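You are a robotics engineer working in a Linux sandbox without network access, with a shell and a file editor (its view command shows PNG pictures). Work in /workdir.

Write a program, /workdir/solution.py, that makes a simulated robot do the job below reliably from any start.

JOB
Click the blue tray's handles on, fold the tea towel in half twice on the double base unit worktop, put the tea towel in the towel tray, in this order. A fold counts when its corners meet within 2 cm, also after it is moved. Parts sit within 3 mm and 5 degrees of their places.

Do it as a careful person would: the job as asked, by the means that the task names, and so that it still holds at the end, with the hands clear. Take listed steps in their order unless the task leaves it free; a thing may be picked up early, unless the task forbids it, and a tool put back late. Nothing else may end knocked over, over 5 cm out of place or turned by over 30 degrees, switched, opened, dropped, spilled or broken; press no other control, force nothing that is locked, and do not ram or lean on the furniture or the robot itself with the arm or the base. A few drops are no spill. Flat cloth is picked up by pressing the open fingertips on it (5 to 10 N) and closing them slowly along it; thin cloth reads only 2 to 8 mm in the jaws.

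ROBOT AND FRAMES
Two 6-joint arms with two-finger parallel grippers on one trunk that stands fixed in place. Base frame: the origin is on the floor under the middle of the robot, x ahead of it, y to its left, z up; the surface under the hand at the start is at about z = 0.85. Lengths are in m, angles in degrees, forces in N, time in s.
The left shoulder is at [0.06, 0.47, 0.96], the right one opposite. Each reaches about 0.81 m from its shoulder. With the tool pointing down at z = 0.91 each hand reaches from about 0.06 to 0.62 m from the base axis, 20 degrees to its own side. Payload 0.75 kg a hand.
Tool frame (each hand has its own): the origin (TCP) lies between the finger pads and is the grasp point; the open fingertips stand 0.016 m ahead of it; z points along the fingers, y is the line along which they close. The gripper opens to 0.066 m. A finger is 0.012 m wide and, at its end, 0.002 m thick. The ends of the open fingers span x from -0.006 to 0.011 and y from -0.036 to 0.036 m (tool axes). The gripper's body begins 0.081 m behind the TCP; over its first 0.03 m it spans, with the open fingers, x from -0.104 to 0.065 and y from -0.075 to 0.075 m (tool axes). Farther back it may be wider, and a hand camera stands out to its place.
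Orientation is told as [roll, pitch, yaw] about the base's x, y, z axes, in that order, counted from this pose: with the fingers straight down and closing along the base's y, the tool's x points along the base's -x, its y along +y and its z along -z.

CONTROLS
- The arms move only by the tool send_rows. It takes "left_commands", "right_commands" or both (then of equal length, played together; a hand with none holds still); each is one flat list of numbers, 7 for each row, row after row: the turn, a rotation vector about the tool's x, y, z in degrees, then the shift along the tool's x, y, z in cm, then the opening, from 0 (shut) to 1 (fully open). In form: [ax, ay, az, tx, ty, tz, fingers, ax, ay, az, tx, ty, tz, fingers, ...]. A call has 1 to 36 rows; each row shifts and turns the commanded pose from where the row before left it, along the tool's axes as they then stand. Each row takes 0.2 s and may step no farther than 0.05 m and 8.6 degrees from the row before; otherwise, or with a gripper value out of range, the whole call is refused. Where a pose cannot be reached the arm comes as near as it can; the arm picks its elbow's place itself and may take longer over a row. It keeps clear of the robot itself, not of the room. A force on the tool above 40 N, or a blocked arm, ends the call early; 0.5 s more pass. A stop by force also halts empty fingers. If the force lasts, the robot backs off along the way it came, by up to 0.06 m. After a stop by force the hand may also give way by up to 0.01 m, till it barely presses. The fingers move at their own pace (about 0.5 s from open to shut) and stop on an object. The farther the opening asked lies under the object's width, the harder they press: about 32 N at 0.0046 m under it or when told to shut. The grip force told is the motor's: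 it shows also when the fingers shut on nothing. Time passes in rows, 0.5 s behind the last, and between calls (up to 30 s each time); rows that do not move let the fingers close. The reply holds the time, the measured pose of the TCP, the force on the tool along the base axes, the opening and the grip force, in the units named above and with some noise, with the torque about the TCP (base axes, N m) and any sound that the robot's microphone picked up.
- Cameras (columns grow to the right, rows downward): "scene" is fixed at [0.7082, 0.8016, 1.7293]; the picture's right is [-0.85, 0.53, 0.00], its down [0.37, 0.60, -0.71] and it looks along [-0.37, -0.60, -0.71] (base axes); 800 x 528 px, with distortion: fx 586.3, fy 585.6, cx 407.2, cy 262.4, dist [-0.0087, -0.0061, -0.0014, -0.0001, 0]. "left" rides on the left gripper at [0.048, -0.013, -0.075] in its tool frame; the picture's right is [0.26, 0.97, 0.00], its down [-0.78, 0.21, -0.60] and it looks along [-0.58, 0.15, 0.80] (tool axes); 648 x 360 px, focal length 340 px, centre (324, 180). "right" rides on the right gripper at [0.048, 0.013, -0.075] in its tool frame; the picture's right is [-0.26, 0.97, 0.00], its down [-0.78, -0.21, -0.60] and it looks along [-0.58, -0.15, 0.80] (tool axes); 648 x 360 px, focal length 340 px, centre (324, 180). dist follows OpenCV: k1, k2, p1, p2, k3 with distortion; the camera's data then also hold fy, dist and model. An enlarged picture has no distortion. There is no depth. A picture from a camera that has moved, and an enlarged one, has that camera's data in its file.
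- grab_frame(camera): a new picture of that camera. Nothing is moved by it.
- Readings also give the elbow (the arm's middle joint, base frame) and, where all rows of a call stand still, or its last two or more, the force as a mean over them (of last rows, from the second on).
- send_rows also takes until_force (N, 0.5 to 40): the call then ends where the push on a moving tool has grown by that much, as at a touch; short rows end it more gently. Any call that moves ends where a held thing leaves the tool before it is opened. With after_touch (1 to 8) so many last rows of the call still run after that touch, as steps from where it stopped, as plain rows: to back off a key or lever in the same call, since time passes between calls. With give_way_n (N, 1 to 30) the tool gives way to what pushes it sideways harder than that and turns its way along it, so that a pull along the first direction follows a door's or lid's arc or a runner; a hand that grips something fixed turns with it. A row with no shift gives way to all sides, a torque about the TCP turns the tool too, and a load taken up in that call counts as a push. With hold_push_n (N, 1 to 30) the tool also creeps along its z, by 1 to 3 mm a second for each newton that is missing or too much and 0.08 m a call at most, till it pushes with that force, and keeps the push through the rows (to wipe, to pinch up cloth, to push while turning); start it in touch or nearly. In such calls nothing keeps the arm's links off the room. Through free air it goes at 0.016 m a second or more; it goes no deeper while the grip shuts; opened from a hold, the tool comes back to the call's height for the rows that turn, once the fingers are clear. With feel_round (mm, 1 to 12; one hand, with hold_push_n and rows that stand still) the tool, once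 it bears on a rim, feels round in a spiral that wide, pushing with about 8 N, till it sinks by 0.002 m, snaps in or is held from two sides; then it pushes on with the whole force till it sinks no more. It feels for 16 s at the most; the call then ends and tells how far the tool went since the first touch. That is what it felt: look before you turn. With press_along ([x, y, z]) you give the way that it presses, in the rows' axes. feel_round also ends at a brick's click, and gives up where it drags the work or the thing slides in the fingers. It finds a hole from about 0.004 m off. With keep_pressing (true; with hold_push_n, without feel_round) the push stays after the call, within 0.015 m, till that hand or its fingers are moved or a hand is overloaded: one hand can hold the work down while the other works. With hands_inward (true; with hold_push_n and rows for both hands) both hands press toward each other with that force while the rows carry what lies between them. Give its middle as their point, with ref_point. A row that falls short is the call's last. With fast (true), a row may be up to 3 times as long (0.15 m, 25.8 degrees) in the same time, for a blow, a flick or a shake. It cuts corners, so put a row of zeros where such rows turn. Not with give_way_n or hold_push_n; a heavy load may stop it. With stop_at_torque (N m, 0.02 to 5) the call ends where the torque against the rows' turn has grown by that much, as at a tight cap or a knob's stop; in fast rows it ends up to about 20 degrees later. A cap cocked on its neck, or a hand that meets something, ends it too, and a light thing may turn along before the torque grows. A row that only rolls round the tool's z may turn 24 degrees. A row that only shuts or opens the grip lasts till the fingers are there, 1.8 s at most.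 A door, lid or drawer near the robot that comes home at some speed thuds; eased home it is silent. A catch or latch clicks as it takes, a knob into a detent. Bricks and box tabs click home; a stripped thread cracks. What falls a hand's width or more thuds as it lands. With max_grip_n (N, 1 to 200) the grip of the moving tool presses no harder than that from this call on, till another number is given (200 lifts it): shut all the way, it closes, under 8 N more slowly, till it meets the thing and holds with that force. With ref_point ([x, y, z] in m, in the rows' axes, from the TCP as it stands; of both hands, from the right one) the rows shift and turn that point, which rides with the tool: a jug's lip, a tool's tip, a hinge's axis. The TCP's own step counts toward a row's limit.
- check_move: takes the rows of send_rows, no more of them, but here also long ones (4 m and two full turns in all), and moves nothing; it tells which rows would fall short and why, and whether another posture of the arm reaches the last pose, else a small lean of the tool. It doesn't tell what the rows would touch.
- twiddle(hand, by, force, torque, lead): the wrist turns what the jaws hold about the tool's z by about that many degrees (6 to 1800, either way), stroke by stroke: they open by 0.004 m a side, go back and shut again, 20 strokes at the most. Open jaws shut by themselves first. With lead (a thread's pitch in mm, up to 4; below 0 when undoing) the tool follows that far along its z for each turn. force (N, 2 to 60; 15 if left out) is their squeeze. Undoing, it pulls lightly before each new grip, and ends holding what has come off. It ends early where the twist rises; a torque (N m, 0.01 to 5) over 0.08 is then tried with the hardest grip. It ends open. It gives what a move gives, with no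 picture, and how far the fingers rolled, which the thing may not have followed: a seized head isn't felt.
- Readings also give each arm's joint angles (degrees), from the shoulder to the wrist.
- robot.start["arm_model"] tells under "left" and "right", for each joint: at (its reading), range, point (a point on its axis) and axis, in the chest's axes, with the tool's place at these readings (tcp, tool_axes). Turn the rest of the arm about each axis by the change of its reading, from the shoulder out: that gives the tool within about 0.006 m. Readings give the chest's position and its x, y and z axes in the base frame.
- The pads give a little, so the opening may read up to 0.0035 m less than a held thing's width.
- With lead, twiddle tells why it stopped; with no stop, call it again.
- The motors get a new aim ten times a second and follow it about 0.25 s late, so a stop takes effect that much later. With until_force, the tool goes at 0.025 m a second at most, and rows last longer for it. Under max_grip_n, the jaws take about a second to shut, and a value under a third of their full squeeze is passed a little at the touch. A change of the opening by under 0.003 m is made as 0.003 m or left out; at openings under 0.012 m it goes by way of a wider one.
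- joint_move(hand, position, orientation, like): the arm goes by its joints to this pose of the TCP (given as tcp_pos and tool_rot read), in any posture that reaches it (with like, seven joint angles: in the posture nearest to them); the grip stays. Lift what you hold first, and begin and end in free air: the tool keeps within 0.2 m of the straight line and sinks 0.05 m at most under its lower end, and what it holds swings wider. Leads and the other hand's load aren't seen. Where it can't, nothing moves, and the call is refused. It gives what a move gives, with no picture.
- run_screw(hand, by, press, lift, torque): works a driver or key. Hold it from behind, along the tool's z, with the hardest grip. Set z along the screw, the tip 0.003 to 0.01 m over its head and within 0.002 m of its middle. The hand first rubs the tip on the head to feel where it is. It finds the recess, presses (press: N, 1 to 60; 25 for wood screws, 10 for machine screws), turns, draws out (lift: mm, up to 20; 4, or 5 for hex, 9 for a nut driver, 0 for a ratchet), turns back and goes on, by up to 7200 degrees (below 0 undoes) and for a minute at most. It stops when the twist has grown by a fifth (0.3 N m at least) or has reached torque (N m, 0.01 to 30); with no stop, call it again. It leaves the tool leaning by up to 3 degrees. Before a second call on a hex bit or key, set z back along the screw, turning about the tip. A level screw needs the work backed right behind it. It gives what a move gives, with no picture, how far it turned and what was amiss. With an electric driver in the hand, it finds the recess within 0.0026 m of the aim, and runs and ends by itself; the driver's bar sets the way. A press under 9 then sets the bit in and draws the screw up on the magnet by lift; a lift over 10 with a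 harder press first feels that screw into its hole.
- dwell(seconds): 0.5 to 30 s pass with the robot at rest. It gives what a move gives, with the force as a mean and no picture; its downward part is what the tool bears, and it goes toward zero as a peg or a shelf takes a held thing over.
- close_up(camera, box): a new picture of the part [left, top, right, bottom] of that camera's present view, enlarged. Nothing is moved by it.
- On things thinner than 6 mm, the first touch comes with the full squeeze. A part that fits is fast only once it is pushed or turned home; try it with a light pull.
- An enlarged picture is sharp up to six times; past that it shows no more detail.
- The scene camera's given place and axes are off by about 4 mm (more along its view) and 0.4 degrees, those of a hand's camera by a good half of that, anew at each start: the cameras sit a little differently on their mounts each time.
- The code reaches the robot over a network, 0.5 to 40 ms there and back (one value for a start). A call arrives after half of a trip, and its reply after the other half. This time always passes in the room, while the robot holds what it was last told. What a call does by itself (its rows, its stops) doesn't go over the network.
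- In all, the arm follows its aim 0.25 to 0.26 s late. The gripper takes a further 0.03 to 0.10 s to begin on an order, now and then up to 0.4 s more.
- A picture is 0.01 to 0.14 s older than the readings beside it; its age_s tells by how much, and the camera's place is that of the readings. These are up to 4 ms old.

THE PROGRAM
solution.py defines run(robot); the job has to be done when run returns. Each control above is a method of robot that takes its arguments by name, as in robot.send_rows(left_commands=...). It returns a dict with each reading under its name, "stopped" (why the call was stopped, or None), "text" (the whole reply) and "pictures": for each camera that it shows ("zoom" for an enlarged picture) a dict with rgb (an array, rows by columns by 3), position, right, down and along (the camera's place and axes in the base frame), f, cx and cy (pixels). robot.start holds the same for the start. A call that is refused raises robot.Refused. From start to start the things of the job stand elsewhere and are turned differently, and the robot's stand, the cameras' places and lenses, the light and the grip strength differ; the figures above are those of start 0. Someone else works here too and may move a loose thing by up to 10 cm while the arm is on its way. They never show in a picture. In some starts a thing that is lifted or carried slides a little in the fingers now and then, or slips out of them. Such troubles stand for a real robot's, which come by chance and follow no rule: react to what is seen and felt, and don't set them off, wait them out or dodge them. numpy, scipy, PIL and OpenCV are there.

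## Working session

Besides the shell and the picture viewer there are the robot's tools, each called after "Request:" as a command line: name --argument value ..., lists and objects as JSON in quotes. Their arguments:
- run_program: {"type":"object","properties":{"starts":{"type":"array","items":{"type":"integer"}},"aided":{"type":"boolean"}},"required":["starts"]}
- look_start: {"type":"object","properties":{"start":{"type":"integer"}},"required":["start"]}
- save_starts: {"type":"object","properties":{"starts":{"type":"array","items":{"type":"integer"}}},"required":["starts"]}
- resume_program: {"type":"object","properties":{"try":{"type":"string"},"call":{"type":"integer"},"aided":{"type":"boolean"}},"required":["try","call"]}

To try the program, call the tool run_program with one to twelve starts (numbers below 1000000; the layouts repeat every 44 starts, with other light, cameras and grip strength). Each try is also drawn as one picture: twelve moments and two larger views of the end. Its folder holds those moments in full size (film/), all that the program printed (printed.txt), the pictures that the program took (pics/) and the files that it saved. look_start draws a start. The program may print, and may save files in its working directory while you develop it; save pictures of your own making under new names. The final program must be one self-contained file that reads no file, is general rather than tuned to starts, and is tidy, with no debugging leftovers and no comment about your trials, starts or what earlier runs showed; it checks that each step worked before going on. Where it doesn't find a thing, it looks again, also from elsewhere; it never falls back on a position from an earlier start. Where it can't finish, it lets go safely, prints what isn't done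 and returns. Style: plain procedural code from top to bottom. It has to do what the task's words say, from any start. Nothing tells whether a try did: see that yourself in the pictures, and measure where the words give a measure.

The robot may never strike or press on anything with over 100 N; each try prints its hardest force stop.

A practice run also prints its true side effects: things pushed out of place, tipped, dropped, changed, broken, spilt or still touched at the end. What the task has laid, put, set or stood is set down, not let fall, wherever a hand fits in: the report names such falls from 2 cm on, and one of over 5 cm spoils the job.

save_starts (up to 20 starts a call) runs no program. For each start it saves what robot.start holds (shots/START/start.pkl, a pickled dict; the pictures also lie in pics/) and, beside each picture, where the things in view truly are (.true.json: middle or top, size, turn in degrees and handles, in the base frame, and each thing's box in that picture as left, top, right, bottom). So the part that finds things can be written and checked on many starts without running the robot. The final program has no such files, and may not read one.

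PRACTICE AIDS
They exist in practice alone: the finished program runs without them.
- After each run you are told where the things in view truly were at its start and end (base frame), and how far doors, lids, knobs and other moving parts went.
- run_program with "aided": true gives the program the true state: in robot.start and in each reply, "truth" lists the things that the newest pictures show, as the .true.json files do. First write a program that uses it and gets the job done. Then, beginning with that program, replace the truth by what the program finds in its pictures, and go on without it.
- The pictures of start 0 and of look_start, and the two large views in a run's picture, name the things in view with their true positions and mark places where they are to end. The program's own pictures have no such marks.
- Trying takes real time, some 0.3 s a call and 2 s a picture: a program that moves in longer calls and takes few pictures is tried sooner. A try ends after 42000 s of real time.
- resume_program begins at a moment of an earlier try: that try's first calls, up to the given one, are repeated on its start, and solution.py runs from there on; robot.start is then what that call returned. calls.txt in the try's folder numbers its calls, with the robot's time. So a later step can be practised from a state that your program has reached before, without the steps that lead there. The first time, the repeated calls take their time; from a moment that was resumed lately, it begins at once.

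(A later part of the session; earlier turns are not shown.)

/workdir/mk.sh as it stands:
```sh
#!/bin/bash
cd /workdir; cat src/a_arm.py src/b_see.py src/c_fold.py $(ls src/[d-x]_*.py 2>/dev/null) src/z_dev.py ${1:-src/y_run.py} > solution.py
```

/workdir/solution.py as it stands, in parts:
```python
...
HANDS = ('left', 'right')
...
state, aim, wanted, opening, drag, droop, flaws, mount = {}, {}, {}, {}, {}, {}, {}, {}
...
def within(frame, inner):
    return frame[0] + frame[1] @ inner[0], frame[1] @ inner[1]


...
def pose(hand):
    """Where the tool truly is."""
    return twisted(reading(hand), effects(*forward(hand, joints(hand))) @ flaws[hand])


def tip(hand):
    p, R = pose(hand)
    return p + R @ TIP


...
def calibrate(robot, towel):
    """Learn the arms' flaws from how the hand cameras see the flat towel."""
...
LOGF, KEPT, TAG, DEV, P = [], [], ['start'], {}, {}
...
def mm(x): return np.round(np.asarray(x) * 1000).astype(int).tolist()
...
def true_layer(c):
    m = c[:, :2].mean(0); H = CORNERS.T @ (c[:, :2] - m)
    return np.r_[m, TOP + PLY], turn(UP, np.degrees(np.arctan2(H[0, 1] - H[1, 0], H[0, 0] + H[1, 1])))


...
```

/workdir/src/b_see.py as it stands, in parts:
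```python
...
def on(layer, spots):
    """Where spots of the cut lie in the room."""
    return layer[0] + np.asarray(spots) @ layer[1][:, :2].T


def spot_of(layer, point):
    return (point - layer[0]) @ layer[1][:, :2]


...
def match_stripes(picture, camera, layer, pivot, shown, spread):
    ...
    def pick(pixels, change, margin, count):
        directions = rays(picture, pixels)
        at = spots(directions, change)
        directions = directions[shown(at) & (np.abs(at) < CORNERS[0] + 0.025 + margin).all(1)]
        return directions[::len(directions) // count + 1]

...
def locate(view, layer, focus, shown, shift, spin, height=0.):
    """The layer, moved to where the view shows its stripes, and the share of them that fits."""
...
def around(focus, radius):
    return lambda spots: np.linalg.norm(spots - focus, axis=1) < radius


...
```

Request:
run_program --starts '[0,51,102,135,205,239,290,341]' --aided true

```text
start 0: the program ran to its end; ended at 112 s after 84 calls; force stops 0; side effects: none; picture: runs/019_start0/film.png
truly, at the start (base frame, m): towel tray middle [0.385, -0.274, 0.876], turned -87.0 degrees; tray handle middle [0.372, -0.219, 0.877], turned -91.0 degrees; tray handle middle [0.377, -0.309, 0.877], turned -83.0 degrees; tea towel middle [0.467, 0.098, 0.851], its own corners [[0.305, 0.292, 0.855], [0.31, -0.071, 0.854], [0.611, -0.084, 0.852], [0.606, 0.28, 0.851]], 100% lying open; double base unit worktop top [0.598, 0.235, 0.85], turned -90.0 degrees; cloth tray top [0.385, -0.274, 0.854], turned -87.0 degrees; kettle switch middle [0.6, -0.319, 0.888], turned to 0.0 degrees (shut 0.0, open 14.0); mug middle [0.59, -0.49, 0.897], turned -120.0 degrees; kettle lid middle [0.709, -0.303, 1.065],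 turned to -0.0 degrees (shut 0.0, open 82.0); electric kettle middle [0.699, -0.33, 0.964], turned -110.0 degrees; kettle base middle [0.71, -0.3, 0.861], turned -110.0 degrees; tumbler middle [0.62, -0.65, 0.896], turned -90.0 degrees
truly, at the end (base frame, m): towel tray middle [0.385, -0.274, 0.876], turned -87.0 degrees; tray handle middle [0.372, -0.219, 0.877], turned -91.0 degrees; tray handle middle [0.377, -0.309, 0.877], turned -83.0 degrees; tea towel middle [0.525, -0.015, 0.856], its own corners [[0.613, -0.027, 0.851], [0.592, -0.068, 0.851], [0.537, -0.038, 0.856], [0.618, -0.003, 0.851]], 33% lying open; double base unit worktop top [0.598, 0.235, 0.85], turned -90.0 degrees; cloth tray top [0.385, -0.274, 0.854], turned -87.0 degrees; steel mixing bowl middle [0.43, 0.44, 0.912], turned -90.0 degrees; mug middle [0.59, -0.49, 0.897], turned -120.0 degrees
truly, parts that move: kettle switch turns from 0 (shut) to 14 (open) degrees: 0 at the start, 0 to 0 on the way, 0 at the end; kettle lid turns from 0 (shut) to 82 (open) degrees: -0 at the start, -0 to -0 on the way, -0 at the end; food waste caddy lid turns from 0 (shut) to 108 (open) degrees: -0 at the start, -0 to -0 on the way, -0 at the end; right double base unit door turns from 0 (shut) to 108 (open) degrees: 0 at the start, 0 to 0 on the way, 0 at the end; food waste caddy handle turns from -94 (shut) to 94 (open) degrees: -94 at the start, -94 to -94 on the way, -94 at the end; left double base unit door turns from 0 (shut) to 108 (open) degrees: 0 at the start, 0 to 0 on the way, 0 at the end

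start 51: the program ran to its end; ended at 110 s after 83 calls; force stops 0; side effects: none; picture: runs/019_start51/film.png
truly, at the start (base frame, m): towel tray middle [0.45, -0.37, 0.876], turned -90.0 degrees; tray handle middle [0.44, -0.315, 0.877], turned -94.0 degrees; tray handle middle [0.44, -0.405, 0.877], turned -86.0 degrees; tea towel middle [0.487, 0.007, 0.851], its own corners [[0.314, 0.191, 0.855], [0.341, -0.171, 0.854], [0.641, -0.166, 0.852], [0.615, 0.197, 0.851]], 100% lying open; double base unit worktop top [0.648, 0.135, 0.85], turned -90.0 degrees; cloth tray top [0.45, -0.37, 0.854], turned -90.0 degrees; steel mixing bowl middle [0.48, 0.34, 0.912], turned -90.0 degrees
truly, at the end (base frame, m): towel tray middle [0.45, -0.37, 0.876], turned -90.0 degrees; tray handle middle [0.44, -0.315, 0.877], turned -94.0 degrees; tray handle middle [0.44, -0.405, 0.877], turned -86.0 degrees; tea towel middle [0.455, -0.051, 0.856], its own corners [[0.571, -0.106, 0.852], [0.52, -0.13, 0.855], [0.517, -0.154, 0.855], [0.563, -0.108, 0.851]], 32% lying open; double base unit worktop top [0.648, 0.135, 0.85], turned -90.0 degrees; cloth tray top [0.45, -0.37, 0.854], turned -90.0 degrees; steel mixing bowl middle [0.48, 0.34, 0.912], turned -90.0 degrees
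truly, parts that move: kettle switch turns from 0 (shut) to 14 (open) degrees: 0 at the start, 0 to 0 on the way, 0 at the end; food waste caddy lid turns from 0 (shut) to 108 (open) degrees: -0 at the start, -0 to -0 on the way, -0 at the end; kettle lid turns from 0 (shut) to 82 (open) degrees: -0 at the start, -0 to -0 on the way, -0 at the end; food waste caddy handle turns from -94 (shut) to 94 (open) degrees: -94 at the start, -94 to -94 on the way, -94 at the end; left double base unit door turns from 0 (shut) to 108 (open) degrees: 0 at the start, 0 to 0 on the way, 0 at the end; right double base unit door turns from 0 (shut) to 108 (open) degrees: 0 at the start, 0 to 0 on the way, 0 at the end

start 102: the program ran to its end; ended at 106 s after 83 calls; force stops 0; side effects: none; picture: runs/019_start102/film.png
truly, at the start (base frame, m): towel tray middle [0.42, -0.204, 0.876], turned 93.0 degrees; tray handle middle [0.432, -0.259, 0.877], turned 89.0 degrees; tray handle middle [0.428, -0.169, 0.877], turned 97.0 degrees; tea towel middle [0.45, 0.138, 0.851], its own corners [[0.278, 0.323, 0.855], [0.303, -0.04, 0.854], [0.603, -0.036, 0.852], [0.579, 0.327, 0.851]], 100% lying open; double base unit worktop top [0.598, 0.285, 0.85], turned -90.0 degrees; cloth tray top [0.42, -0.204, 0.854], turned 93.0 degrees; kettle switch middle [0.6, -0.269, 0.888], turned to 0.0 degrees (shut 0.0, open 14.0); mug middle [0.59, -0.44, 0.897], turned -120.0 degrees; kettle lid middle [0.709, -0.254, 1.065], turned to -0.0 degrees (shut 0.0, open 82.0); electric kettle middle [0.699, -0.28, 0.964], turned -110.0 degrees; kettle base middle [0.71, -0.25, 0.861], turned -110.0 degrees; tumbler middle [0.62, -0.6, 0.896], turned -90.0 degrees
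truly, at the end (base frame, m): towel tray middle [0.42, -0.204, 0.876], turned 93.0 degrees; tray handle middle [0.432, -0.259, 0.877], turned 89.0 degrees; tray handle middle [0.428, -0.169, 0.877], turned 97.0 degrees; tea towel middle [0.464, 0.035, 0.855], its own corners [[0.562, -0.038, 0.851], [0.545, -0.027, 0.855], [0.546, -0.049, 0.854], [0.554, -0.037, 0.851]], 29% lying open; double base unit worktop top [0.598, 0.285, 0.85], turned -90.0 degrees; cloth tray top [0.42, -0.204, 0.854], turned 93.0 degrees; steel mixing bowl middle [0.43, 0.49, 0.912], turned -90.0 degrees; mug middle [0.59, -0.44, 0.897], turned -120.0 degrees
truly, parts that move: kettle switch turns from 0 (shut) to 14 (open) degrees: 0 at the start, 0 to 0 on the way, 0 at the end; kettle lid turns from 0 (shut) to 82 (open) degrees: -0 at the start, -0 to -0 on the way, -0 at the end; food waste caddy lid turns from 0 (shut) to 108 (open) degrees: -0 at the start, -0 to -0 on the way, -0 at the end; food waste caddy handle turns from -94 (shut) to 94 (open) degrees: -94 at the start, -94 to -94 on the way, -94 at the end; right double base unit door turns from 0 (shut) to 108 (open) degrees: 0 at the start, 0 to 0 on the way, 0 at the end; left double base unit door turns from 0 (shut) to 108 (open) degrees: 0 at the start, 0 to 0 on the way, 0 at the end; top drawer slides from 0 (shut) to 565 (open) mm: 0 at the start, 0 to 0 on the way, 0 at the end

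start 135: the program ran to its end; ended at 120 s after 83 calls; force stops 1, the hardest at 50 N; side effects: none; picture: runs/019_start135/film.png
truly, at the start (base frame, m): towel tray middle [0.404, -0.266, 0.876], turned -91.0 degrees; tray handle middle [0.395, -0.211, 0.877], turned -95.0 degrees; tray handle middle [0.393, -0.301, 0.877], turned -87.0 degrees; tea towel middle [0.469, 0.101, 0.851], its own corners [[0.287, 0.276, 0.855], [0.333, -0.085, 0.854], [0.632, -0.064, 0.852], [0.587, 0.297, 0.851]], 100% lying open; double base unit worktop top [0.598, 0.235, 0.85], turned -90.0 degrees; cloth tray top [0.404, -0.266, 0.854], turned -91.0 degrees; kettle switch middle [0.6, -0.319, 0.888], turned to 0.0 degrees (shut 0.0, open 14.0); mug middle [0.59, -0.49, 0.897], turned -120.0 degrees; kettle lid middle [0.709, -0.304, 1.065], turned to -0.0 degrees (shut 0.0, open 82.0); electric kettle middle [0.699, -0.33, 0.964], turned -110.0 degrees; kettle base middle [0.71, -0.3, 0.861], turned -110.0 degrees; top drawer middle [0.528, -0.425, 0.726], slid to 0.0 (shut 0.0, open 0.565); tumbler middle [0.62, -0.65, 0.896], turned -90.0 degrees
truly, at the end (base frame, m): towel tray middle [0.404, -0.266, 0.876], turned -91.0 degrees; tray handle middle [0.395, -0.211, 0.877], turned -95.0 degrees; tray handle middle [0.393, -0.301, 0.877], turned -87.0 degrees; tea towel middle [0.474, -0.02, 0.855], its own corners [[0.549, -0.119, 0.851], [0.537, -0.102, 0.858], [0.516, -0.131, 0.853], [0.56, -0.097, 0.851]], 30% lying open; double base unit worktop top [0.598, 0.235, 0.85], turned -90.0 degrees; cloth tray top [0.404, -0.266, 0.854], turned -91.0 degrees; steel mixing bowl middle [0.43, 0.44, 0.912], turned -90.0 degrees; mug middle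 [0.59, -0.49, 0.897], turned -120.0 degrees
truly, parts that move: kettle switch turns from 0 (shut) to 14 (open) degrees: 0 at the start, 0 to 0 on the way, 0 at the end; kettle lid turns from 0 (shut) to 82 (open) degrees: -0 at the start, -0 to -0 on the way, -0 at the end; top drawer slides from 0 (shut) to 565 (open) mm: 0 at the start, 0 to 0 on the way, 0 at the end; food waste caddy lid turns from 0 (shut) to 108 (open) degrees: -0 at the start, -0 to -0 on the way, -0 at the end; right double base unit door turns from 0 (shut) to 108 (open) degrees: 0 at the start, 0 to 0 on the way, 0 at the end; food waste caddy handle turns from -94 (shut) to 94 (open) degrees: -94 at the start, -94 to -94 on the way, -94 at the end; left double base unit door turns from 0 (shut) to 108 (open) degrees: 0 at the start, 0 to 0 on the way, 0 at the end

start 205: the program ran to its end; ended at 110 s after 83 calls; force stops 0; side effects: none; picture: runs/019_start205/film.png
truly, at the start (base frame, m): towel tray middle [0.378, -0.387, 0.876], turned -92.0 degrees; tray handle middle [0.37, -0.332, 0.877], turned -96.0 degrees; tray handle middle [0.367, -0.422, 0.877], turned -88.0 degrees; tea towel middle [0.443, 0.002, 0.851], its own corners [[0.273, 0.189, 0.855], [0.294, -0.174, 0.854], [0.595, -0.173, 0.852], [0.574, 0.19, 0.851]], 100% lying open; double base unit worktop top [0.598, 0.135, 0.85], turned -90.0 degrees; cloth tray top [0.378, -0.387, 0.854], turned -92.0 degrees; steel mixing bowl middle [0.43, 0.34, 0.912], turned -90.0 degrees; food waste caddy lid middle [0.729, 0.33, 1.045], turned to -0.0 degrees (shut 0.0, open 108.0); food waste caddy middle [0.73, 0.33, 0.944], turned -90.0 degrees; kettle switch middle [0.6, -0.419, 0.888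], turned to 0.0 degrees (shut 0.0, open 14.0); kettle lid middle [0.709, -0.403, 1.065], turned to -0.0 degrees (shut 0.0, open 82.0); mug middle [0.59, -0.59, 0.897], turned -120.0 degrees; electric kettle middle [0.699, -0.43, 0.964], turned -110.0 degrees
truly, at the end (base frame, m): towel tray middle [0.378, -0.387, 0.876], turned -92.0 degrees; tray handle middle [0.37, -0.332, 0.877], turned -96.0 degrees; tray handle middle [0.367, -0.422, 0.877], turned -88.0 degrees; tea towel middle [0.465, -0.048, 0.855], its own corners [[0.571, -0.082, 0.853], [0.539, -0.132, 0.853], [0.523, -0.173, 0.853], [0.57, -0.087, 0.851]], 34% lying open; double base unit worktop top [0.598, 0.135, 0.85], turned -90.0 degrees; cloth tray top [0.378, -0.387, 0.854], turned -92.0 degrees; steel mixing bowl middle [0.43, 0.34, 0.912], turned -90.0 degrees; mug middle [0.59, -0.59, 0.897], turned -120.0 degrees
truly, parts that move: food waste caddy lid turns from 0 (shut) to 108 (open) degrees: -0 at the start, -0 to -0 on the way, -0 at the end; kettle switch turns from 0 (shut) to 14 (open) degrees: 0 at the start, 0 to 0 on the way, 0 at the end; kettle lid turns from 0 (shut) to 82 (open) degrees: -0 at the start, -0 to -0 on the way, -0 at the end; right double base unit door turns from 0 (shut) to 108 (open) degrees: 0 at the start, 0 to 0 on the way, 0 at the end; food waste caddy handle turns from -94 (shut) to 94 (open) degrees: -94 at the start, -94 to -94 on the way, -94 at the end; left double base unit door turns from 0 (shut) to 108 (open) degrees: 0 at the start, 0 to 0 on the way, 0 at the end

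start 239: the program ran to its end; ended at 111 s after 83 calls; force stops 0; side effects: none; picture: runs/019_start239/film.png
truly, at the start (base frame, m): towel tray middle [0.451, -0.293, 0.876], turned -89.0 degrees; tray handle middle [0.44, -0.238, 0.877], turned -93.0 degrees; tray handle middle [0.442, -0.328, 0.877], turned -85.0 degrees; tea towel middle [0.523, 0.084, 0.851], its own corners [[0.352, 0.269, 0.855], [0.376, -0.093, 0.854], [0.676, -0.09, 0.852], [0.653, 0.273, 0.851]], 100% lying open; double base unit worktop top [0.648, 0.235, 0.85], turned -90.0 degrees; cloth tray top [0.451, -0.293, 0.854], turned -89.0 degrees
truly, at the end (base frame, m): towel tray middle [0.451, -0.293, 0.876], turned -89.0 degrees; tray handle middle [0.44, -0.238, 0.877], turned -93.0 degrees; tray handle middle [0.442, -0.328, 0.877], turned -85.0 degrees; tea towel middle [0.496, -0.051, 0.856], its own corners [[0.601, -0.113, 0.852], [0.553, -0.144, 0.853], [0.548, -0.166, 0.855], [0.596, -0.107, 0.851]], 32% lying open; double base unit worktop top [0.648, 0.235, 0.85], turned -90.0 degrees; cloth tray top [0.451, -0.293, 0.854], turned -89.0 degrees; steel mixing bowl middle [0.48, 0.44, 0.912], turned -90.0 degrees
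truly, parts that move: kettle switch turns from 0 (shut) to 14 (open) degrees: 0 at the start, 0 to 0 on the way, 0 at the end; food waste caddy lid turns from 0 (shut) to 108 (open) degrees: -0 at the start, -0 to -0 on the way, -0 at the end; right double base unit door turns from 0 (shut) to 108 (open) degrees: 0 at the start, 0 to 0 on the way, 0 at the end; kettle lid turns from 0 (shut) to 82 (open) degrees: -0 at the start, -0 to -0 on the way, -0 at the end; food waste caddy handle turns from -94 (shut) to 94 (open) degrees: -94 at the start, -94 to -94 on the way, -94 at the end; left double base unit door turns from 0 (shut) to 108 (open) degrees: 0 at the start, 0 to 0 on the way, 0 at the end; top drawer slides from 0 (shut) to 565 (open) mm: 0 at the start, 0 to 0 on the way, 0 at the end

start 290: the program ran to its end; ended at 115 s after 83 calls; force stops 0; side effects: none; picture: runs/019_start290/film.png
truly, at the start (base frame, m): towel tray middle [0.402, -0.327, 0.876], turned -88.0 degrees; tray handle middle [0.391, -0.272, 0.877], turned -92.0 degrees; tray handle middle [0.393, -0.362, 0.877], turned -84.0 degrees; tea towel middle [0.425, 0.027, 0.851], its own corners [[0.249, 0.208, 0.855], [0.281, -0.154, 0.854], [0.582, -0.143, 0.852], [0.55, 0.219, 0.851]], 100% lying open; double base unit worktop top [0.598, 0.185, 0.85], turned -90.0 degrees; cloth tray top [0.402, -0.327, 0.854], turned -88.0 degrees; steel mixing bowl middle [0.43, 0.39, 0.912], turned -90.0 degrees; food waste caddy lid middle [0.729, 0.38, 1.045], turned to -0.0 degrees (shut 0.0, open 108.0); food waste caddy middle [0.73, 0.38, 0.944], turned -90.0 degrees; food waste caddy handle middle [0.824, 0.38, 1.003], turned to -94.0 degrees (shut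 -94.0, open 94.0); kettle switch middle [0.6, -0.369, 0.888], turned to 0.0 degrees (shut 0.0, open 14.0)
truly, at the end (base frame, m): towel tray middle [0.402, -0.327, 0.876], turned -88.0 degrees; tray handle middle [0.391, -0.272, 0.877], turned -92.0 degrees; tray handle middle [0.393, -0.362, 0.877], turned -84.0 degrees; tea towel middle [0.549, -0.053, 0.856], its own corners [[0.61, -0.101, 0.851], [0.657, -0.148, 0.854], [0.666, -0.146, 0.857], [0.598, -0.088, 0.851]], 29% lying open; double base unit worktop top [0.598, 0.185, 0.85], turned -90.0 degrees; cloth tray top [0.402, -0.327, 0.854], turned -88.0 degrees; steel mixing bowl middle [0.43, 0.39, 0.912], turned -90.0 degrees; mug middle [0.59, -0.54, 0.897], turned -120.0 degrees
truly, parts that move: food waste caddy lid turns from 0 (shut) to 108 (open) degrees: -0 at the start, -0 to -0 on the way, -0 at the end; food waste caddy handle turns from -94 (shut) to 94 (open) degrees: -94 at the start, -94 to -94 on the way, -94 at the end; kettle switch turns from 0 (shut) to 14 (open) degrees: 0 at the start, 0 to 0 on the way, 0 at the end; kettle lid turns from 0 (shut) to 82 (open) degrees: -0 at the start, -0 to -0 on the way, -0 at the end; left double base unit door turns from 0 (shut) to 108 (open) degrees: 0 at the start, 0 to 0 on the way, 0 at the end; right double base unit door turns from 0 (shut) to 108 (open) degrees: 0 at the start, 0 to 0 on the way, 0 at the end

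start 341: the program ran to its end; ended at 110 s after 84 calls; force stops 0; side effects: none; picture: runs/019_start341/film.png
truly, at the start (base frame, m): towel tray middle [0.447, -0.378, 0.876], turned -93.0 degrees; tray handle middle [0.44, -0.322, 0.877], turned -97.0 degrees; tray handle middle [0.435, -0.412, 0.877], turned -89.0 degrees; tea towel middle [0.566, -0.008, 0.851], its own corners [[0.39, 0.173, 0.855], [0.422, -0.189, 0.854], [0.723, -0.178, 0.852], [0.691, 0.184, 0.851]], 100% lying open; double base unit worktop top [0.648, 0.135, 0.85], turned -90.0 degrees; cloth tray top [0.447, -0.378, 0.854], turned -93.0 degrees; steel mixing bowl middle [0.48, 0.34, 0.912], turned -90.0 degrees; kettle switch middle [0.65, -0.419, 0.888], turned to 0.0 degrees (shut 0.0, open 14.0); food waste caddy lid middle [0.779, 0.33, 1.045], turned to -0.0 degrees (shut 0.0, open 108.0); food waste caddy middle [0.78, 0.33, 0.944], turned -90.0 degrees; mug middle [0.64, -0.59, 0.897], turned -120.0 degrees
truly, at the end (base frame, m): towel tray middle [0.447, -0.378, 0.876], turned -93.0 degrees; tray handle middle [0.44, -0.322, 0.877], turned -97.0 degrees; tray handle middle [0.435, -0.412, 0.877], turned -89.0 degrees; tea towel middle [0.464, -0.026, 0.855], its own corners [[0.558, -0.099, 0.851], [0.541, -0.1, 0.855], [0.542, -0.12, 0.853], [0.549, -0.096, 0.851]], 29% lying open; double base unit worktop top [0.648, 0.135, 0.85], turned -90.0 degrees; cloth tray top [0.447, -0.378, 0.854], turned -93.0 degrees; steel mixing bowl middle [0.48, 0.34, 0.912], turned -90.0 degrees
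truly, parts that move: kettle switch turns from 0 (shut) to 14 (open) degrees: 0 at the start, 0 to 0 on the way, 0 at the end; food waste caddy lid turns from 0 (shut) to 108 (open) degrees: -0 at the start, -0 to -0 on the way, -0 at the end; kettle lid turns from 0 (shut) to 82 (open) degrees: -0 at the start, -0 to -0 on the way, -0 at the end; food waste caddy handle turns from -94 (shut) to 94 (open) degrees: -94 at the start, -94 to -94 on the way, -94 at the end; left double base unit door turns from 0 (shut) to 108 (open) degrees: 0 at the start, 0 to 0 on the way, 0 at the end; right double base unit door turns from 0 (shut) to 108 (open) degrees: 0 at the start, 0 to 0 on the way, 0 at the end
```

```bash
cd /workdir; cat lg.sh; for s in 0 51 102 135 205 239 290 341; do echo "== $s"; grep -E "offset|calibrated|SLID|LOOK|TAB|RES|TURNED|DRAWN|STOP" runs/019_start$s/log.txt | cut -c1-190; done | head -150
```

```text
#!/bin/bash
# lg.sh run pattern starts...
r=$1; p=$2; shift; shift
for s in "$@"; do echo "== $s $(head -1 runs/${r}_start$s/log.txt | cut -c1-60)"; grep -E "$p" runs/${r}_start$s/log.txt | sed -E "s/TOWEL \[\[.*\]\] L/L/; s/tip \[[^]]*\] lag \[[^]]*\] //; s/\{'centre.*top_z': //; s/'lies_open': //" | cut -c1-${W:-130}; done
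== 0
2.4 offset [0, 0, 0] 0.0
19.2 calibrated False
33.1 SLID 0.0 [20, 20] true [18, 16] z [-1, 4]
37.4 LOOK take1 left 0.0 vs scene [0, 0, 0] vs truth [-2, -1, 3]
37.4 LOOK take1 right 0.0 vs scene [0, 0, 0] vs truth [-4, 1, -2]
44.8 TAB1 left expected [-28, 10] true (x y z tool) [-2, 4, -19]
44.8 TAB1 right expected [-44, -4] true (x y z tool) [19, -6, -3]
49.5 LOOK land1 left 0.0 moved [0, 0, 0] vs truth [5, -6, 1]
49.5 LOOK land1 right 0.0 moved [0, 0, 0] vs truth [-39, -9, 0]
61.7 RES1 left miss [18, -13, 0] landing [-7, -12] at open [15, 6, -36] hand [1, -1, 5] low moved [-5, -2] [-10, 0]
61.7 RES1 right miss [-51, -21, -1] landing [41, -12] at open [85, -12, -21] hand [0, 2, 8] low moved [8, 0] [38, 9]
61.7 LOOK strip left 0.0 vs rigid [0, 0, 0] vs truth [9, 13, 3]
61.7 LOOK strip right 0.0 vs rigid [0, 0, 0] vs truth [-38, 10, 3]
78.5 TURNED 0.0 0.0 off [[0, 0, 0], [0, 0, 0]] true over [-4, -33] z [1, -24] pairs [-5, -25, 0] [-29, 27, 25]
78.5 LOOK far2 0.0 vs rigid [0, 0, 0] vs truth [-11, -50, 3] under [-22, -62, 3]
83.3 LOOK take2 left 0.0 vs scene [0, 0, 0] vs truth [-20, 59, 3] under [-56, 74, 28]
83.3 LOOK take2 right 0.0 vs scene [0, 0, 0] vs truth [-20, 59, 3] under [-56, 74, 28]
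91.8 TAB2 expected [7, -16, 3] [-1, -28, 3] true (tool) [[73, -12, -25], [116, -14, -6]]
92.8 DRAWN [-20, 0, 0] [[14, -5], [18, -6]]
99.3 LOOK land2 left 0.0 moved [0, 0, 0] vs truth [-17, -39, 3]
99.3 LOOK land2 right 0.0 moved [0, 0, 0] vs truth [-17, -39, 3]
112.1 RES2 max 88 [[23, 7, -1], [2, -34, -1], [-53, -4, 4], [28, 31, -1]] miss [-51, -38, 2]
112.1 RES2 landing [-21, 21] at open [[28, -3, 0], [28, -3, 0]] hand [2, 2, 12] low moved [[5, -11], [9, -13]] [[13, 5], [9, 6]]
== 51
2.7 offset [0, 0, 0] 0.0
18.7 calibrated False
32.0 SLID 0.0 [20, 20] true [20, 18] z [-2, 4]
36.2 LOOK take1 left 0.0 vs scene [0, 0, 0] vs truth [0, 1, 4]
36.2 LOOK take1 right 0.0 vs scene [0, 0, 0] vs truth [-2, 1, -2]
43.7 TAB1 left expected [-32, 10] true (x y z tool) [15, 4, -11]
43.7 TAB1 right expected [-34, -11] true (x y z tool) [-8, -6, -24]
48.3 LOOK land1 left 0.0 moved [0, 0, 0] vs truth [-7, -1, 1]
48.3 LOOK land1 right 0.0 moved [0, 0, 0] vs truth [1, 0, 0]
59.4 RES1 left miss [-3, 8, 1] landing [-3, 1] at open [25, 6, -30] hand [-2, 1, 11] low moved [6, 0] [0, 0]
59.4 RES1 right miss [-18, 12, 2] landing [-3, 5] at open [23, -13, -29] hand [-1, 1, 11] low moved [-3, 0] [0, 0]
59.4 LOOK strip left 0.0 vs rigid [0, 0, 0] vs truth [8, -3, 2]
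59.4 LOOK strip right 0.0 vs rigid [0, 0, 0] vs truth [7, -5, 0]
74.9 TURNED 0.0 0.0 off [[0, 0, 0], [0, 0, 0]] true over [-1, 8] z [4, 2] pairs [8, 3, 1] [9, 20, 2]
74.9 LOOK far2 0.0 vs rigid [0, 0, 0] vs truth [-16, -31, 2] under [-14, -16, 3]
79.8 LOOK take2 left 0.0 vs scene [0, 0, 0] vs truth [-17, 7, 0] under [-15, 15, 2]
79.8 LOOK take2 right 0.0 vs scene [0, 0, 0] vs truth [-17, 7, 0] under [-15, 15, 2]
91.2 TAB2 expected [-30, -8, -12] [-38, -19, -12] true (tool) [[5, -6, -9], [21, -2, -26]]
93.4 DRAWN [-107, 0, 0] [[1, -33], [2, -31]]
98.9 LOOK land2 left 0.0 moved [0, 0, 0] vs truth [-20, -1, 2]
98.9 LOOK land2 right 0.0 moved [0, 0, 0] vs truth [-20, -1, 2]
110.3 RES2 max 72 [[28, 19, -1], [-23, -5, 2], [-26, -30, 2], [20, 17, -2]] miss [-48, -35, 4]
110.3 RES2 landing [-24, -10] at open [[3, -1, -9], [8, -4, -17]] hand [-2, 1, -3] low moved [[4, -30], [5, -28]] [[4, 2], [3, 1]]
== 102
2.4 offset [0, 0, 0] 0.0
18.3 calibrated False
31.4 SLID 0.0 [20, 20] true [21, 20] z [-2, 4]
35.7 LOOK take1 left 0.0 vs scene [0, 0, 0] vs truth [1, 0, 4]
35.7 LOOK take1 right 0.0 vs scene [0, 0, 0] vs truth [0, 0, -2]
43.0 TAB1 left expected [-21, 15] true (x y z tool) [19, -6, -12]
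43.0 TAB1 right expected [-23, -14] true (x y z tool) [10, 9, -17]
47.5 LOOK land1 left 0.0 moved [0, 0, 0] vs truth [2, -2, 1]
47.5 LOOK land1 right 0.0 moved [0, 0, 0] vs truth [1, -1, 0]
59.0 RES1 left miss [1, 6, 0] landing [-3, 5] at open [4, 0, -15] hand [0, -2, 5] low moved [1, 0] [7, 1]
59.0 RES1 right miss [-22, 8, 3] landing [4, 2] at open [22, -5, -16] hand [-3, 1, 3] low moved [0, 0] [9, 1]
59.0 LOOK strip left 0.0 vs rigid [0, 0, 0] vs truth [6, -3, 3]
59.0 LOOK strip right 0.0 vs rigid [0, 0, 0] vs truth [2, -4, -1]
74.7 TURNED 0.0 0.0 off [[0, 0, 0], [0, 0, 0]] true over [18, 26] z [3, -4] pairs [7, -1, 0] [8, 22, 7]
74.7 LOOK far2 0.0 vs rigid [0, 0, 0] vs truth [1, -1, 3] under [2, 10, 3]
79.5 LOOK take2 left 0.0 vs scene [0, 0, 0] vs truth [2, -1, 1] under [3, 10, 8]
79.5 LOOK take2 right 0.0 vs scene [0, 0, 0] vs truth [2, -1, 1] under [3, 10, 8]
86.6 TAB2 expected [-19, -12, -8] [-26, -24, -8] true (tool) [[3, 10, -18], [20, 17, -34]]
88.0 DRAWN [-46, 0, 0] [[-3, -1], [-3, -1]]
93.6 LOOK land2 left 0.0 moved [0, 0, 0] vs truth [3, 0, 3]
93.6 LOOK land2 right 0.0 moved [0, 0, 0] vs truth [3, 0, 3]
105.7 RES2 max 22 [[10, 0, -2], [-7, 11, 2], [-6, -11, 1], [2, 1, -2]] miss [-12, -1, 4]
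105.7 RES2 landing [-4, -4] at open [[10, -1, -14], [11, -1, -21]] hand [-1, 0, -4] low moved [[-2, -1], [-2, -1]] [[7, 1], [6, 1]]
== 135
2.4 offset [0, 0, 0] 0.0
18.7 calibrated False
32.4 SLID 0.0 [20, 20] true [23, 16] z [-2, 4]
36.6 LOOK take1 left 0.0 vs scene [0, 0, 0] vs truth [3, 0, 4]
36.6 LOOK take1 right 0.0 vs scene [0, 0, 0] vs truth [-4, 1, -2]
49.2 TAB1 left expected [-6, 15] true (x y z tool) [18, 3, -9]
49.2 TAB1 right expected [-27, -13] true (x y z tool) [7, 1, -17]
50.2    STOP stops so far: 1, the hardest at 50 N | stopped in row 3 (left hand): the force on the tool passed its limit at 50 N (the readings are from after the stop); the commanded pose is
50.2 LOOK land1 left 0.0 moved [0, 0, 0] vs truth [3, -7, 1]
50.2 LOOK land1 right 0.0 moved [0, 0, 0] vs truth [-6, -7, 0]
67.0 RES1 left miss [21, -8, 0] landing [16, -7] at open [17, 4, -29] hand [0, 0, 10] low moved [1, 0] [8, 0]
67.0 RES1 right miss [-33, -3, 1] landing [-14, -3] at open [9, -6, -19] hand [1, 0, 11] low moved [1, 1] [-1, 0]
67.0 LOOK strip left 0.0 vs rigid [0, 0, 0] vs truth [-14, 7, 3]
67.0 LOOK strip right 0.0 vs rigid [0, 0, 0] vs truth [16, 3, 1]
82.5 TURNED 0.0 0.0 off [[0, 0, 0], [0, 0, 0]] true over [14, 11] z [3, 2] pairs [-6, -21, 0] [-3, 33, 1]
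82.5 LOOK far2 0.0 vs rigid [0, 0, 0] vs truth [-1, -2, 3] under [-13, -11, 3]
87.5 LOOK take2 left 0.0 vs scene [0, 0, 0] vs truth [-2, -9, 1] under [-12, 13, 2]
87.5 LOOK take2 right 0.0 vs scene [0, 0, 0] vs truth [-2, -9, 1] under [-12, 13, 2]
99.8    STOP stops so far: 2, the hardest at 50 N | stopped in row 2 (left hand): the arm was blocked (hand on something outside); the commanded pose is now the measured one
99.8 TAB2 expected [-25, -10, -11] [-32, -21, -11] true (tool) [[-12, 6, -13], [22, 5, -26]]
101.4 DRAWN [-52, 0, 0] [[-2, -30], [3, -29]]
107.5 LOOK land2 left 0.0 moved [0, 0, 0] vs truth [5, 31, 3]
107.5 LOOK land2 right 0.0 moved [0, 0, 0] vs truth [5, 31, 3]
119.5 RES2 max 56 [[9, -7, -2], [-3, 10, 5], [-24, -19, 0], [20, 15, -2]] miss [-28, -8, 4]
119.5 RES2 landing [-12, -6] at open [[20, -15, -26], [13, -9, -31]] hand [-1, 0, 7] low moved [[-6, -33], [-1, -33]] [[2, -4], [2, -3]]
== 205
2.4 offset [0, 0, 0] 0.0
18.1 calibrated False
31.3 SLID 0.0 [20, 20] true [22, 17] z [-2, 4]
35.5 LOOK take1 left 0.0 vs scene [0, 0, 0] vs truth [2, 1, 4]
35.5 LOOK take1 right 0.0 vs scene [0, 0, 0] vs truth [-3, 2, -2]
47.7 TAB1 left expected [-22, 13] true (x y z tool) [12, -15, -8]
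47.7 TAB1 right expected [-30, -13] true (x y z tool) [7, 1, -20]
52.3 LOOK land1 left 0.0 moved [0, 0, 0] vs truth [10, -5, 1]
52.3 LOOK land1 right 0.0 moved [0, 0, 0] vs truth [-9, -5, 0]
63.0 RES1 left miss [-4, -1, 3] landing [-27, 1] at open [-5, 0, 2] hand [0, -1, 4] low moved [-4, -1] [-10, -1]
63.0 RES1 right miss [-37, -2, 1] landing [28, 4] at open [51, -11, -28] hand [0, 2, 7] low moved [6, 0] [47, 6]
63.0 LOOK strip left 0.0 vs rigid [0, 0, 0] vs truth [36, 3, 0]
63.0 LOOK strip right 0.0 vs rigid [0, 0, 0] vs truth [-31, -2, 1]
78.3 TURNED 0.0 0.0 off [[0, 0, 0], [0, 0, 0]] true over [-11, -20] z [3, 2] pairs [0, 5, 4] [-9, 36, 1]
78.3 LOOK far2 0.0 vs rigid [0, 0, 0] vs truth [2, -25, -1] under [-4, -8, 3]
83.1 LOOK take2 left 0.0 vs scene [0, 0, 0] vs truth [-27, 46, 1] under [-43, 70, 2]
83.1 LOOK take2 right 0.0 vs scene [0, 0, 0] vs truth [-27, 46, 1] under [-43, 70, 2]
90.5 TAB2 expected [-26, -12, -13] [-34, -23, -13] true (tool) [[50, 3, -22], [88, 5, -32]]
91.9 DRAWN [-53, 0, 0] [[17, -1], [17, 0]]
97.5 LOOK land2 left 0.0 moved [0, 0, 0] vs truth [-15, -25, -1]
97.5 LOOK land2 right 0.0 moved [0, 0, 0] vs truth [-15, -25, -1]
109.9 RES2 max 103 [[20, 36, 0], [-12, -14, 0], [-28, -54, 0], [19, 32, -2]] miss [-39, -68, 1]
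109.9 RES2 landing [-30, -51] at open [[0, -1, 0], [-1, -1, -1]] hand [-1, 2, -6] low moved [[17, 0], [17, 0]] [[5, 2], [4, 2]]
== 239
2.6 offset [0, 0, 0] 0.0
19.2 calibrated False
33.1 SLID 0.0 [20, 20] true [21, 16] z [-2, 4]
37.4 LOOK take1 left 0.0 vs scene [0, 0, 0] vs truth [1, 2, 4]
37.4 LOOK take1 right 0.0 vs scene [0, 0, 0] vs truth [-4, 1, -2]
44.8 TAB1 left expected [-27, 14] true (x y z tool) [16, -2, -17]
44.8 TAB1 right expected [-33, -11] true (x y z tool) [4, -2, -19]
49.5 LOOK land1 left 0.0 moved [0, 0, 0] vs truth [0, -4, 1]
49.5 LOOK land1 right 0.0 moved [0, 0, 0] vs truth [-5, -2, 0]
61.3 RES1 left miss [6, 4, 1] landing [8, 4] at open [20, 1, -25] hand [0, -1, 10] low moved [0, 0] [5, -1]
61.3 RES1 right miss [-22, 6, 3] landing [22, 4] at open [46, -14, -26] hand [-2, 1, 9] low moved [0, 0] [28, 0]
61.3 LOOK strip left 0.0 vs rigid [0, 0, 0] vs truth [1, -1, 2]
61.3 LOOK strip right 0.0 vs rigid [0, 0, 0] vs truth [-23, -1, -1]
77.2 TURNED 0.0 0.0 off [[0, 0, 0], [0, 0, 0]] true over [11, 16] z [4, -1] pairs [7, -6, 0] [5, 23, 5]
77.2 LOOK far2 0.0 vs rigid [0, 0, 0] vs truth [-8, -10, 3] under [-7, -3, 3]
82.1 LOOK take2 left 0.0 vs scene [0, 0, 0] vs truth [-5, 28, 0] under [-7, 39, 5]
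82.1 LOOK take2 right 0.0 vs scene [0, 0, 0] vs truth [-5, 28, 0] under [-7, 39, 5]
90.1 TAB2 expected [-29, -4, -6] [-37, -16, -6] true (tool) [[35, -5, -23], [55, 6, -33]]
92.3 DRAWN [-106, 0, 0] [[33, -23], [34, -22]]
97.9 LOOK land2 left 0.0 moved [0, 0, 0] vs truth [-29, 15, 2]
97.9 LOOK land2 right 0.0 moved [0, 0, 0] vs truth [-29, 15, 2]
110.6 RES2 max 76 [[26, 19, -1], [-21, -12, 0], [-26, -34, 2], [21, 25, -2]] miss [-48, -45, 3]
110.6 RES2 landing [-12, -46] at open [[20, -4, -2], [23, -4, -8]] hand [0, 2, 6] low moved [[20, -25], [22, -25]] [[25, -5], [25, -5]]
== 290
2.4 offset [0, 0, 0] 0.0
17.9 calibrated False
30.7 SLID 0.0 [20, 20] true [19, 18] z [-1, 4]
```

```bash
cd /workdir && sed -i 's/np.abs(at) < CORNERS\[0\] + 0.025 + margin/np.abs(at) < CORNERS.max(0) + 0.025 + margin/' src/b_see.py && ./mk.sh && cat > kp.py <<'EOF'
import pickle,glob,cv2,numpy as np
def load(run,s):
    d=f'/workdir/runs/{run}_start{s}';model,K=pickle.load(open(d+'/kept.pkl','rb'))
    for i,k in enumerate(K):
        k['i']=i;k['file']=glob.glob(d+'/k%03d_*.png'%i)[0]
    return model,K
def pic(k): return dict(k['pic'],rgb=cv2.imread(k['file'])[...,::-1].copy())
def corners(k):
    t=[t for t in k['truth'] or [] if t['name']=='tea towel']
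    return np.array(t[0]['own_corners']) if t else None
EOF
cat > t_cal.py <<'EOF'
import sys,os,time,pickle,numpy as np,importlib,kp
import solution as S
class Replay:
    def __init__(s,K): s.K=[k for k in K if k['tag']=='cal'];s.n=0
    def grab_frame(s,camera):
        k=s.K[s.n];s.n+=1;assert k['cam']==camera;S.state.update(k['state']);return dict(pictures={camera:kp.pic(k)})
os.makedirs('/tmp/t_start0',exist_ok=True);os.chdir('/tmp/t_start0')
for s in sys.argv[2:]:
    importlib.reload(S);model,K=kp.load(sys.argv[1],s);S.state['arm_model']=model;S.mount.update(K[0]['mount']);S.flaws.update({h:np.zeros(15) for h in S.HANDS})
    S.keep=lambda *a:None;S.move=lambda *a,**k:None;S.log=lambda *a:print(*a) if os.environ.get('V') else None
    k=K[0];c=kp.corners(k);t0=time.time();true=S.true_layer(c)
    towel,share=S.locate((kp.pic(k),k['camera']),true,np.zeros(2),S.everywhere,0.01,1.5);off=(towel[0]-true[0])*[1,1,0]
    print('==',s,'offset',S.mm(off),round(share,2),'%.1fs'%(time.time()-t0));t0=time.time()
    print('cal',S.calibrate(Replay(K),towel),'%.1fs'%(time.time()-t0))
    for h in S.HANDS: print('  ',h,np.degrees(S.flaws[h][:6]).round(1),S.mm(S.flaws[h][6:12]),S.mm(S.mount[h][0]))
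    for k in K:
        if k['tag'] in('take1','land1') and kp.corners(k) is not None:
            S.state.update(k['state']);h=k['cam'];c=kp.corners(k)+off;i=S.HANDS.index(h)
            if k['tag']=='take1': lay=S.true_layer(c);f=S.CORNERS[i];sh=S.around(f,0.12);a=(0.006,2,0.002);j=i;keep=lay
            else: lay=keep;j=3-i;f=S.CORNERS[j];b=S.spot_of(lay,S.tip(h))[0]+0.004;sh=lambda sp:S.around(f,0.2)(sp)&(sp[:,0]>b);a=(0.005,2,0.001)
            S.KEPT[:]=[0]*(k['i']+1);S.TAG[0]='%s_%s'%(s,k['tag'])
            e,share=S.locate((kp.pic(k),S.within(S.pose(h),S.mount[h])),lay,f,sh,*a);print('  ',k['tag'],h,round(share,2),S.mm(S.on(e,f)-c[j]))
EOF
V=1 python3 t_cal.py 019 0; python3 t_cal.py 019 51 102 135 205 239 290 341
```

```text
== 0 offset [2, 1, 0] 1.0 0.2s
   cal left 1.0 [1, 2, 1] [1, 2, 1]
   cal left 1.0 [1, 1, 2] [-1, 0, 1]
   cal left 1.0 [2, -3, 2] [2, -2, 0]
   cal left 1.0 [2, 3, 4] [3, 5, 2]
   cal left 1.0 [5, -1, 2] [3, -1, 0]
   cal left 1.0 [3, 0, 4] [0, 2, 2]
   cal left 0.97 [0, 0, 2] [-2, 0, 1]
   cal left 1.0 [2, 1, 2] [-1, -1, 0]
   cal left 1.0 [2, 1, 3] [-1, 0, 0]
   cal left 1.0 [1, -2, 3] [-1, -2, 0]
   cal left 1.0 [0, 0, 2] [-1, 0, -1]
   cal left 1.0 [1, 0, 3] [-1, 0, 0]
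   cal left 1.0 [3, 0, 3] [1, 0, 0]
   cal left 0.98 [1, 0, 1] [0, 0, -1]
   cal right 0.99 [3, -4, -1] [3, -4, -1]
   cal right 1.0 [3, -5, -1] [1, -1, 0]
   cal right 1.0 [10, -10, -2] [3, -2, 0]
   cal right 1.0 [13, -11, -2] [1, -2, 1]
   cal right 1.0 [3, -6, -1] [0, -2, 1]
   cal right 1.0 [3, -4, -1] [0, 1, 1]
   cal right 1.0 [3, -5, -2] [-1, -1, 0]
   cal right 1.0 [4, -5, -1] [0, 0, 0]
   cal right 1.0 [4, -5, -1] [0, 0, 0]
   cal right 1.0 [10, -10, -2] [0, 0, 0]
   cal right 1.0 [13, -10, -3] [1, 0, 0]
   cal right 1.0 [3, -5, -1] [-1, 0, 0]
   cal right 0.99 [3, -4, -1] [0, 0, 0]
   cal right 1.0 [3, -4, -2] [-1, 0, 0]
cal True 11.8s
   left [ 0.4 -0.2  0.2 -0.8 -0.1 -0.6] [2, 1, 0, 0, 0, -1] [50, -11, -76]
   right [-0.5 -0.1  0.3  1.3  1.5  0.8] [7, 0, 1, 0, 0, 0] [46, 12, -74]
   take1 left 1.0 [-2, 1, 3]
   take1 right 1.0 [1, 0, -2]
   land1 left 0.83 [-4, 1, 1]
   land1 right 0.97 [-2, -1, 1]
== 51 offset [11, 3, 0] 0.98 0.3s
cal True 11.7s
   left [-0.  -0.2  0.7  0.1  0.4 -1.1] [16, 2, 1, 0, 0, -1] [45, -15, -74]
   right [ 0.1 -0.2 -0.  -0.7  0.8 -1.3] [12, 3, 1, 0, 0, 2] [46, 12, -76]
   take1 left 1.0 [-1, -1, 4]
   take1 right 1.0 [2, -1, -2]
   land1 left 0.0 [-7, 0, 1]
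   land1 right 0.89 [1, 1, 0]
== 102 offset [0, -15, 0] 0.91 0.2s
cal True 12.1s
   left [-0.   0.3  0.  -1.1 -2.4 -1.3] [-10, -20, 1, 0, 0, -3] [47, -13, -74]
   right [-0.2 -0.  -0.4  1.7 -1.6  4.8] [-3, -19, 0, 0, 0, -1] [47, 14, -76]
   take1 left 1.0 [-2, -3, 4]
   take1 right 1.0 [3, -2, -2]
   land1 left 1.0 [-2, 0, 1]
   land1 right 0.97 [2, 1, 0]
== 135 offset [-4, -11, 0] 0.98 0.2s
cal True 12.3s
   left [-0.6  0.2 -0.5  2.5  1.8 -0.6] [2, -9, 0, 0, 0, -1] [49, -15, -74]
   right [ 0.6  0.2  0.4 -0.7 -0.6 -0.4] [-1, -13, 1, 0, 0, -4] [48, 13, -77]
   take1 left 1.0 [-1, 0, 4]
   take1 right 1.0 [1, 0, -2]
   land1 left 1.0 [3, -1, 2]
   land1 right 0.97 [1, -1, 0]
== 205 offset [3, 12, 0] 0.99 0.2s
cal True 12.8s
   left [-0.1  0.2 -0.2  0.7 -3.7 -2.1] [-10, 12, 2, 0, 0, -4] [49, -12, -77]
   right [ 0.5 -0.   0.3 -0.2 -0.8 -2. ] [5, 7, 1, 0, 0, 0] [45, 12, -75]
   take1 left 1.0 [-1, -1, 4]
   take1 right 1.0 [0, 1, -2]
   land1 left 0.94 [2, -1, 1]
   land1 right 0.95 [1, 1, 0]
== 239 offset [5, 10, 0] 1.0 0.2s
cal True 12.4s
   left [ 0.3 -0.3  0.4 -2.2 -1.5  0.4] [-1, 2, 2, 0, 0, 1] [47, -12, -73]
   right [ 0.4  0.1 -0.1 -0.1  0.6 -2.9] [10, 8, 1, 0, 0, -2] [48, 13, -76]
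   take1 left 1.0 [2, -3, 4]
   take1 right 1.0 [3, 0, -2]
   land1 left 0.98 [-1, -1, 1]
   land1 right 0.96 [2, 2, 0]
== 290 offset [2, 8, 0] 0.93 0.3s
cal True 13.5s
   left [-1.1  0.1  0.5  0.2 -1.5  3.5] [-7, -1, 2, 0, 0, -3] [49, -13, -75]
   right [-0.7 -0.3 -0.1  3.3  1.4  0.6] [9, 1, 0, 0, 0, 2] [49, 14, -74]
   take1 left 1.0 [-3, -4, 3]
   take1 right 1.0 [0, -3, -2]
   land1 left 0.77 [7, -3, 1]
   land1 right 1.0 [-2, 0, 3]
== 341 offset [-5, -3, 0] 0.99 0.3s
cal True 13.0s
   left [ 0.1 -0.1  0.2 -0.4 -0.6 -0.3] [-9, -6, 1, 0, 0, 0] [48, -13, -75]
   right [ 0.1 -0.   0.2 -0.5 -1.5 -2.4] [-8, -4, 0, 0, 0, -1] [48, 11, -76]
   take1 left 1.0 [-2, 0, 3]
   take1 right 1.0 [0, 0, -2]
   land1 left 0.93 [-2, -1, 1]
   land1 right 0.91 [0, 0, 0]
```

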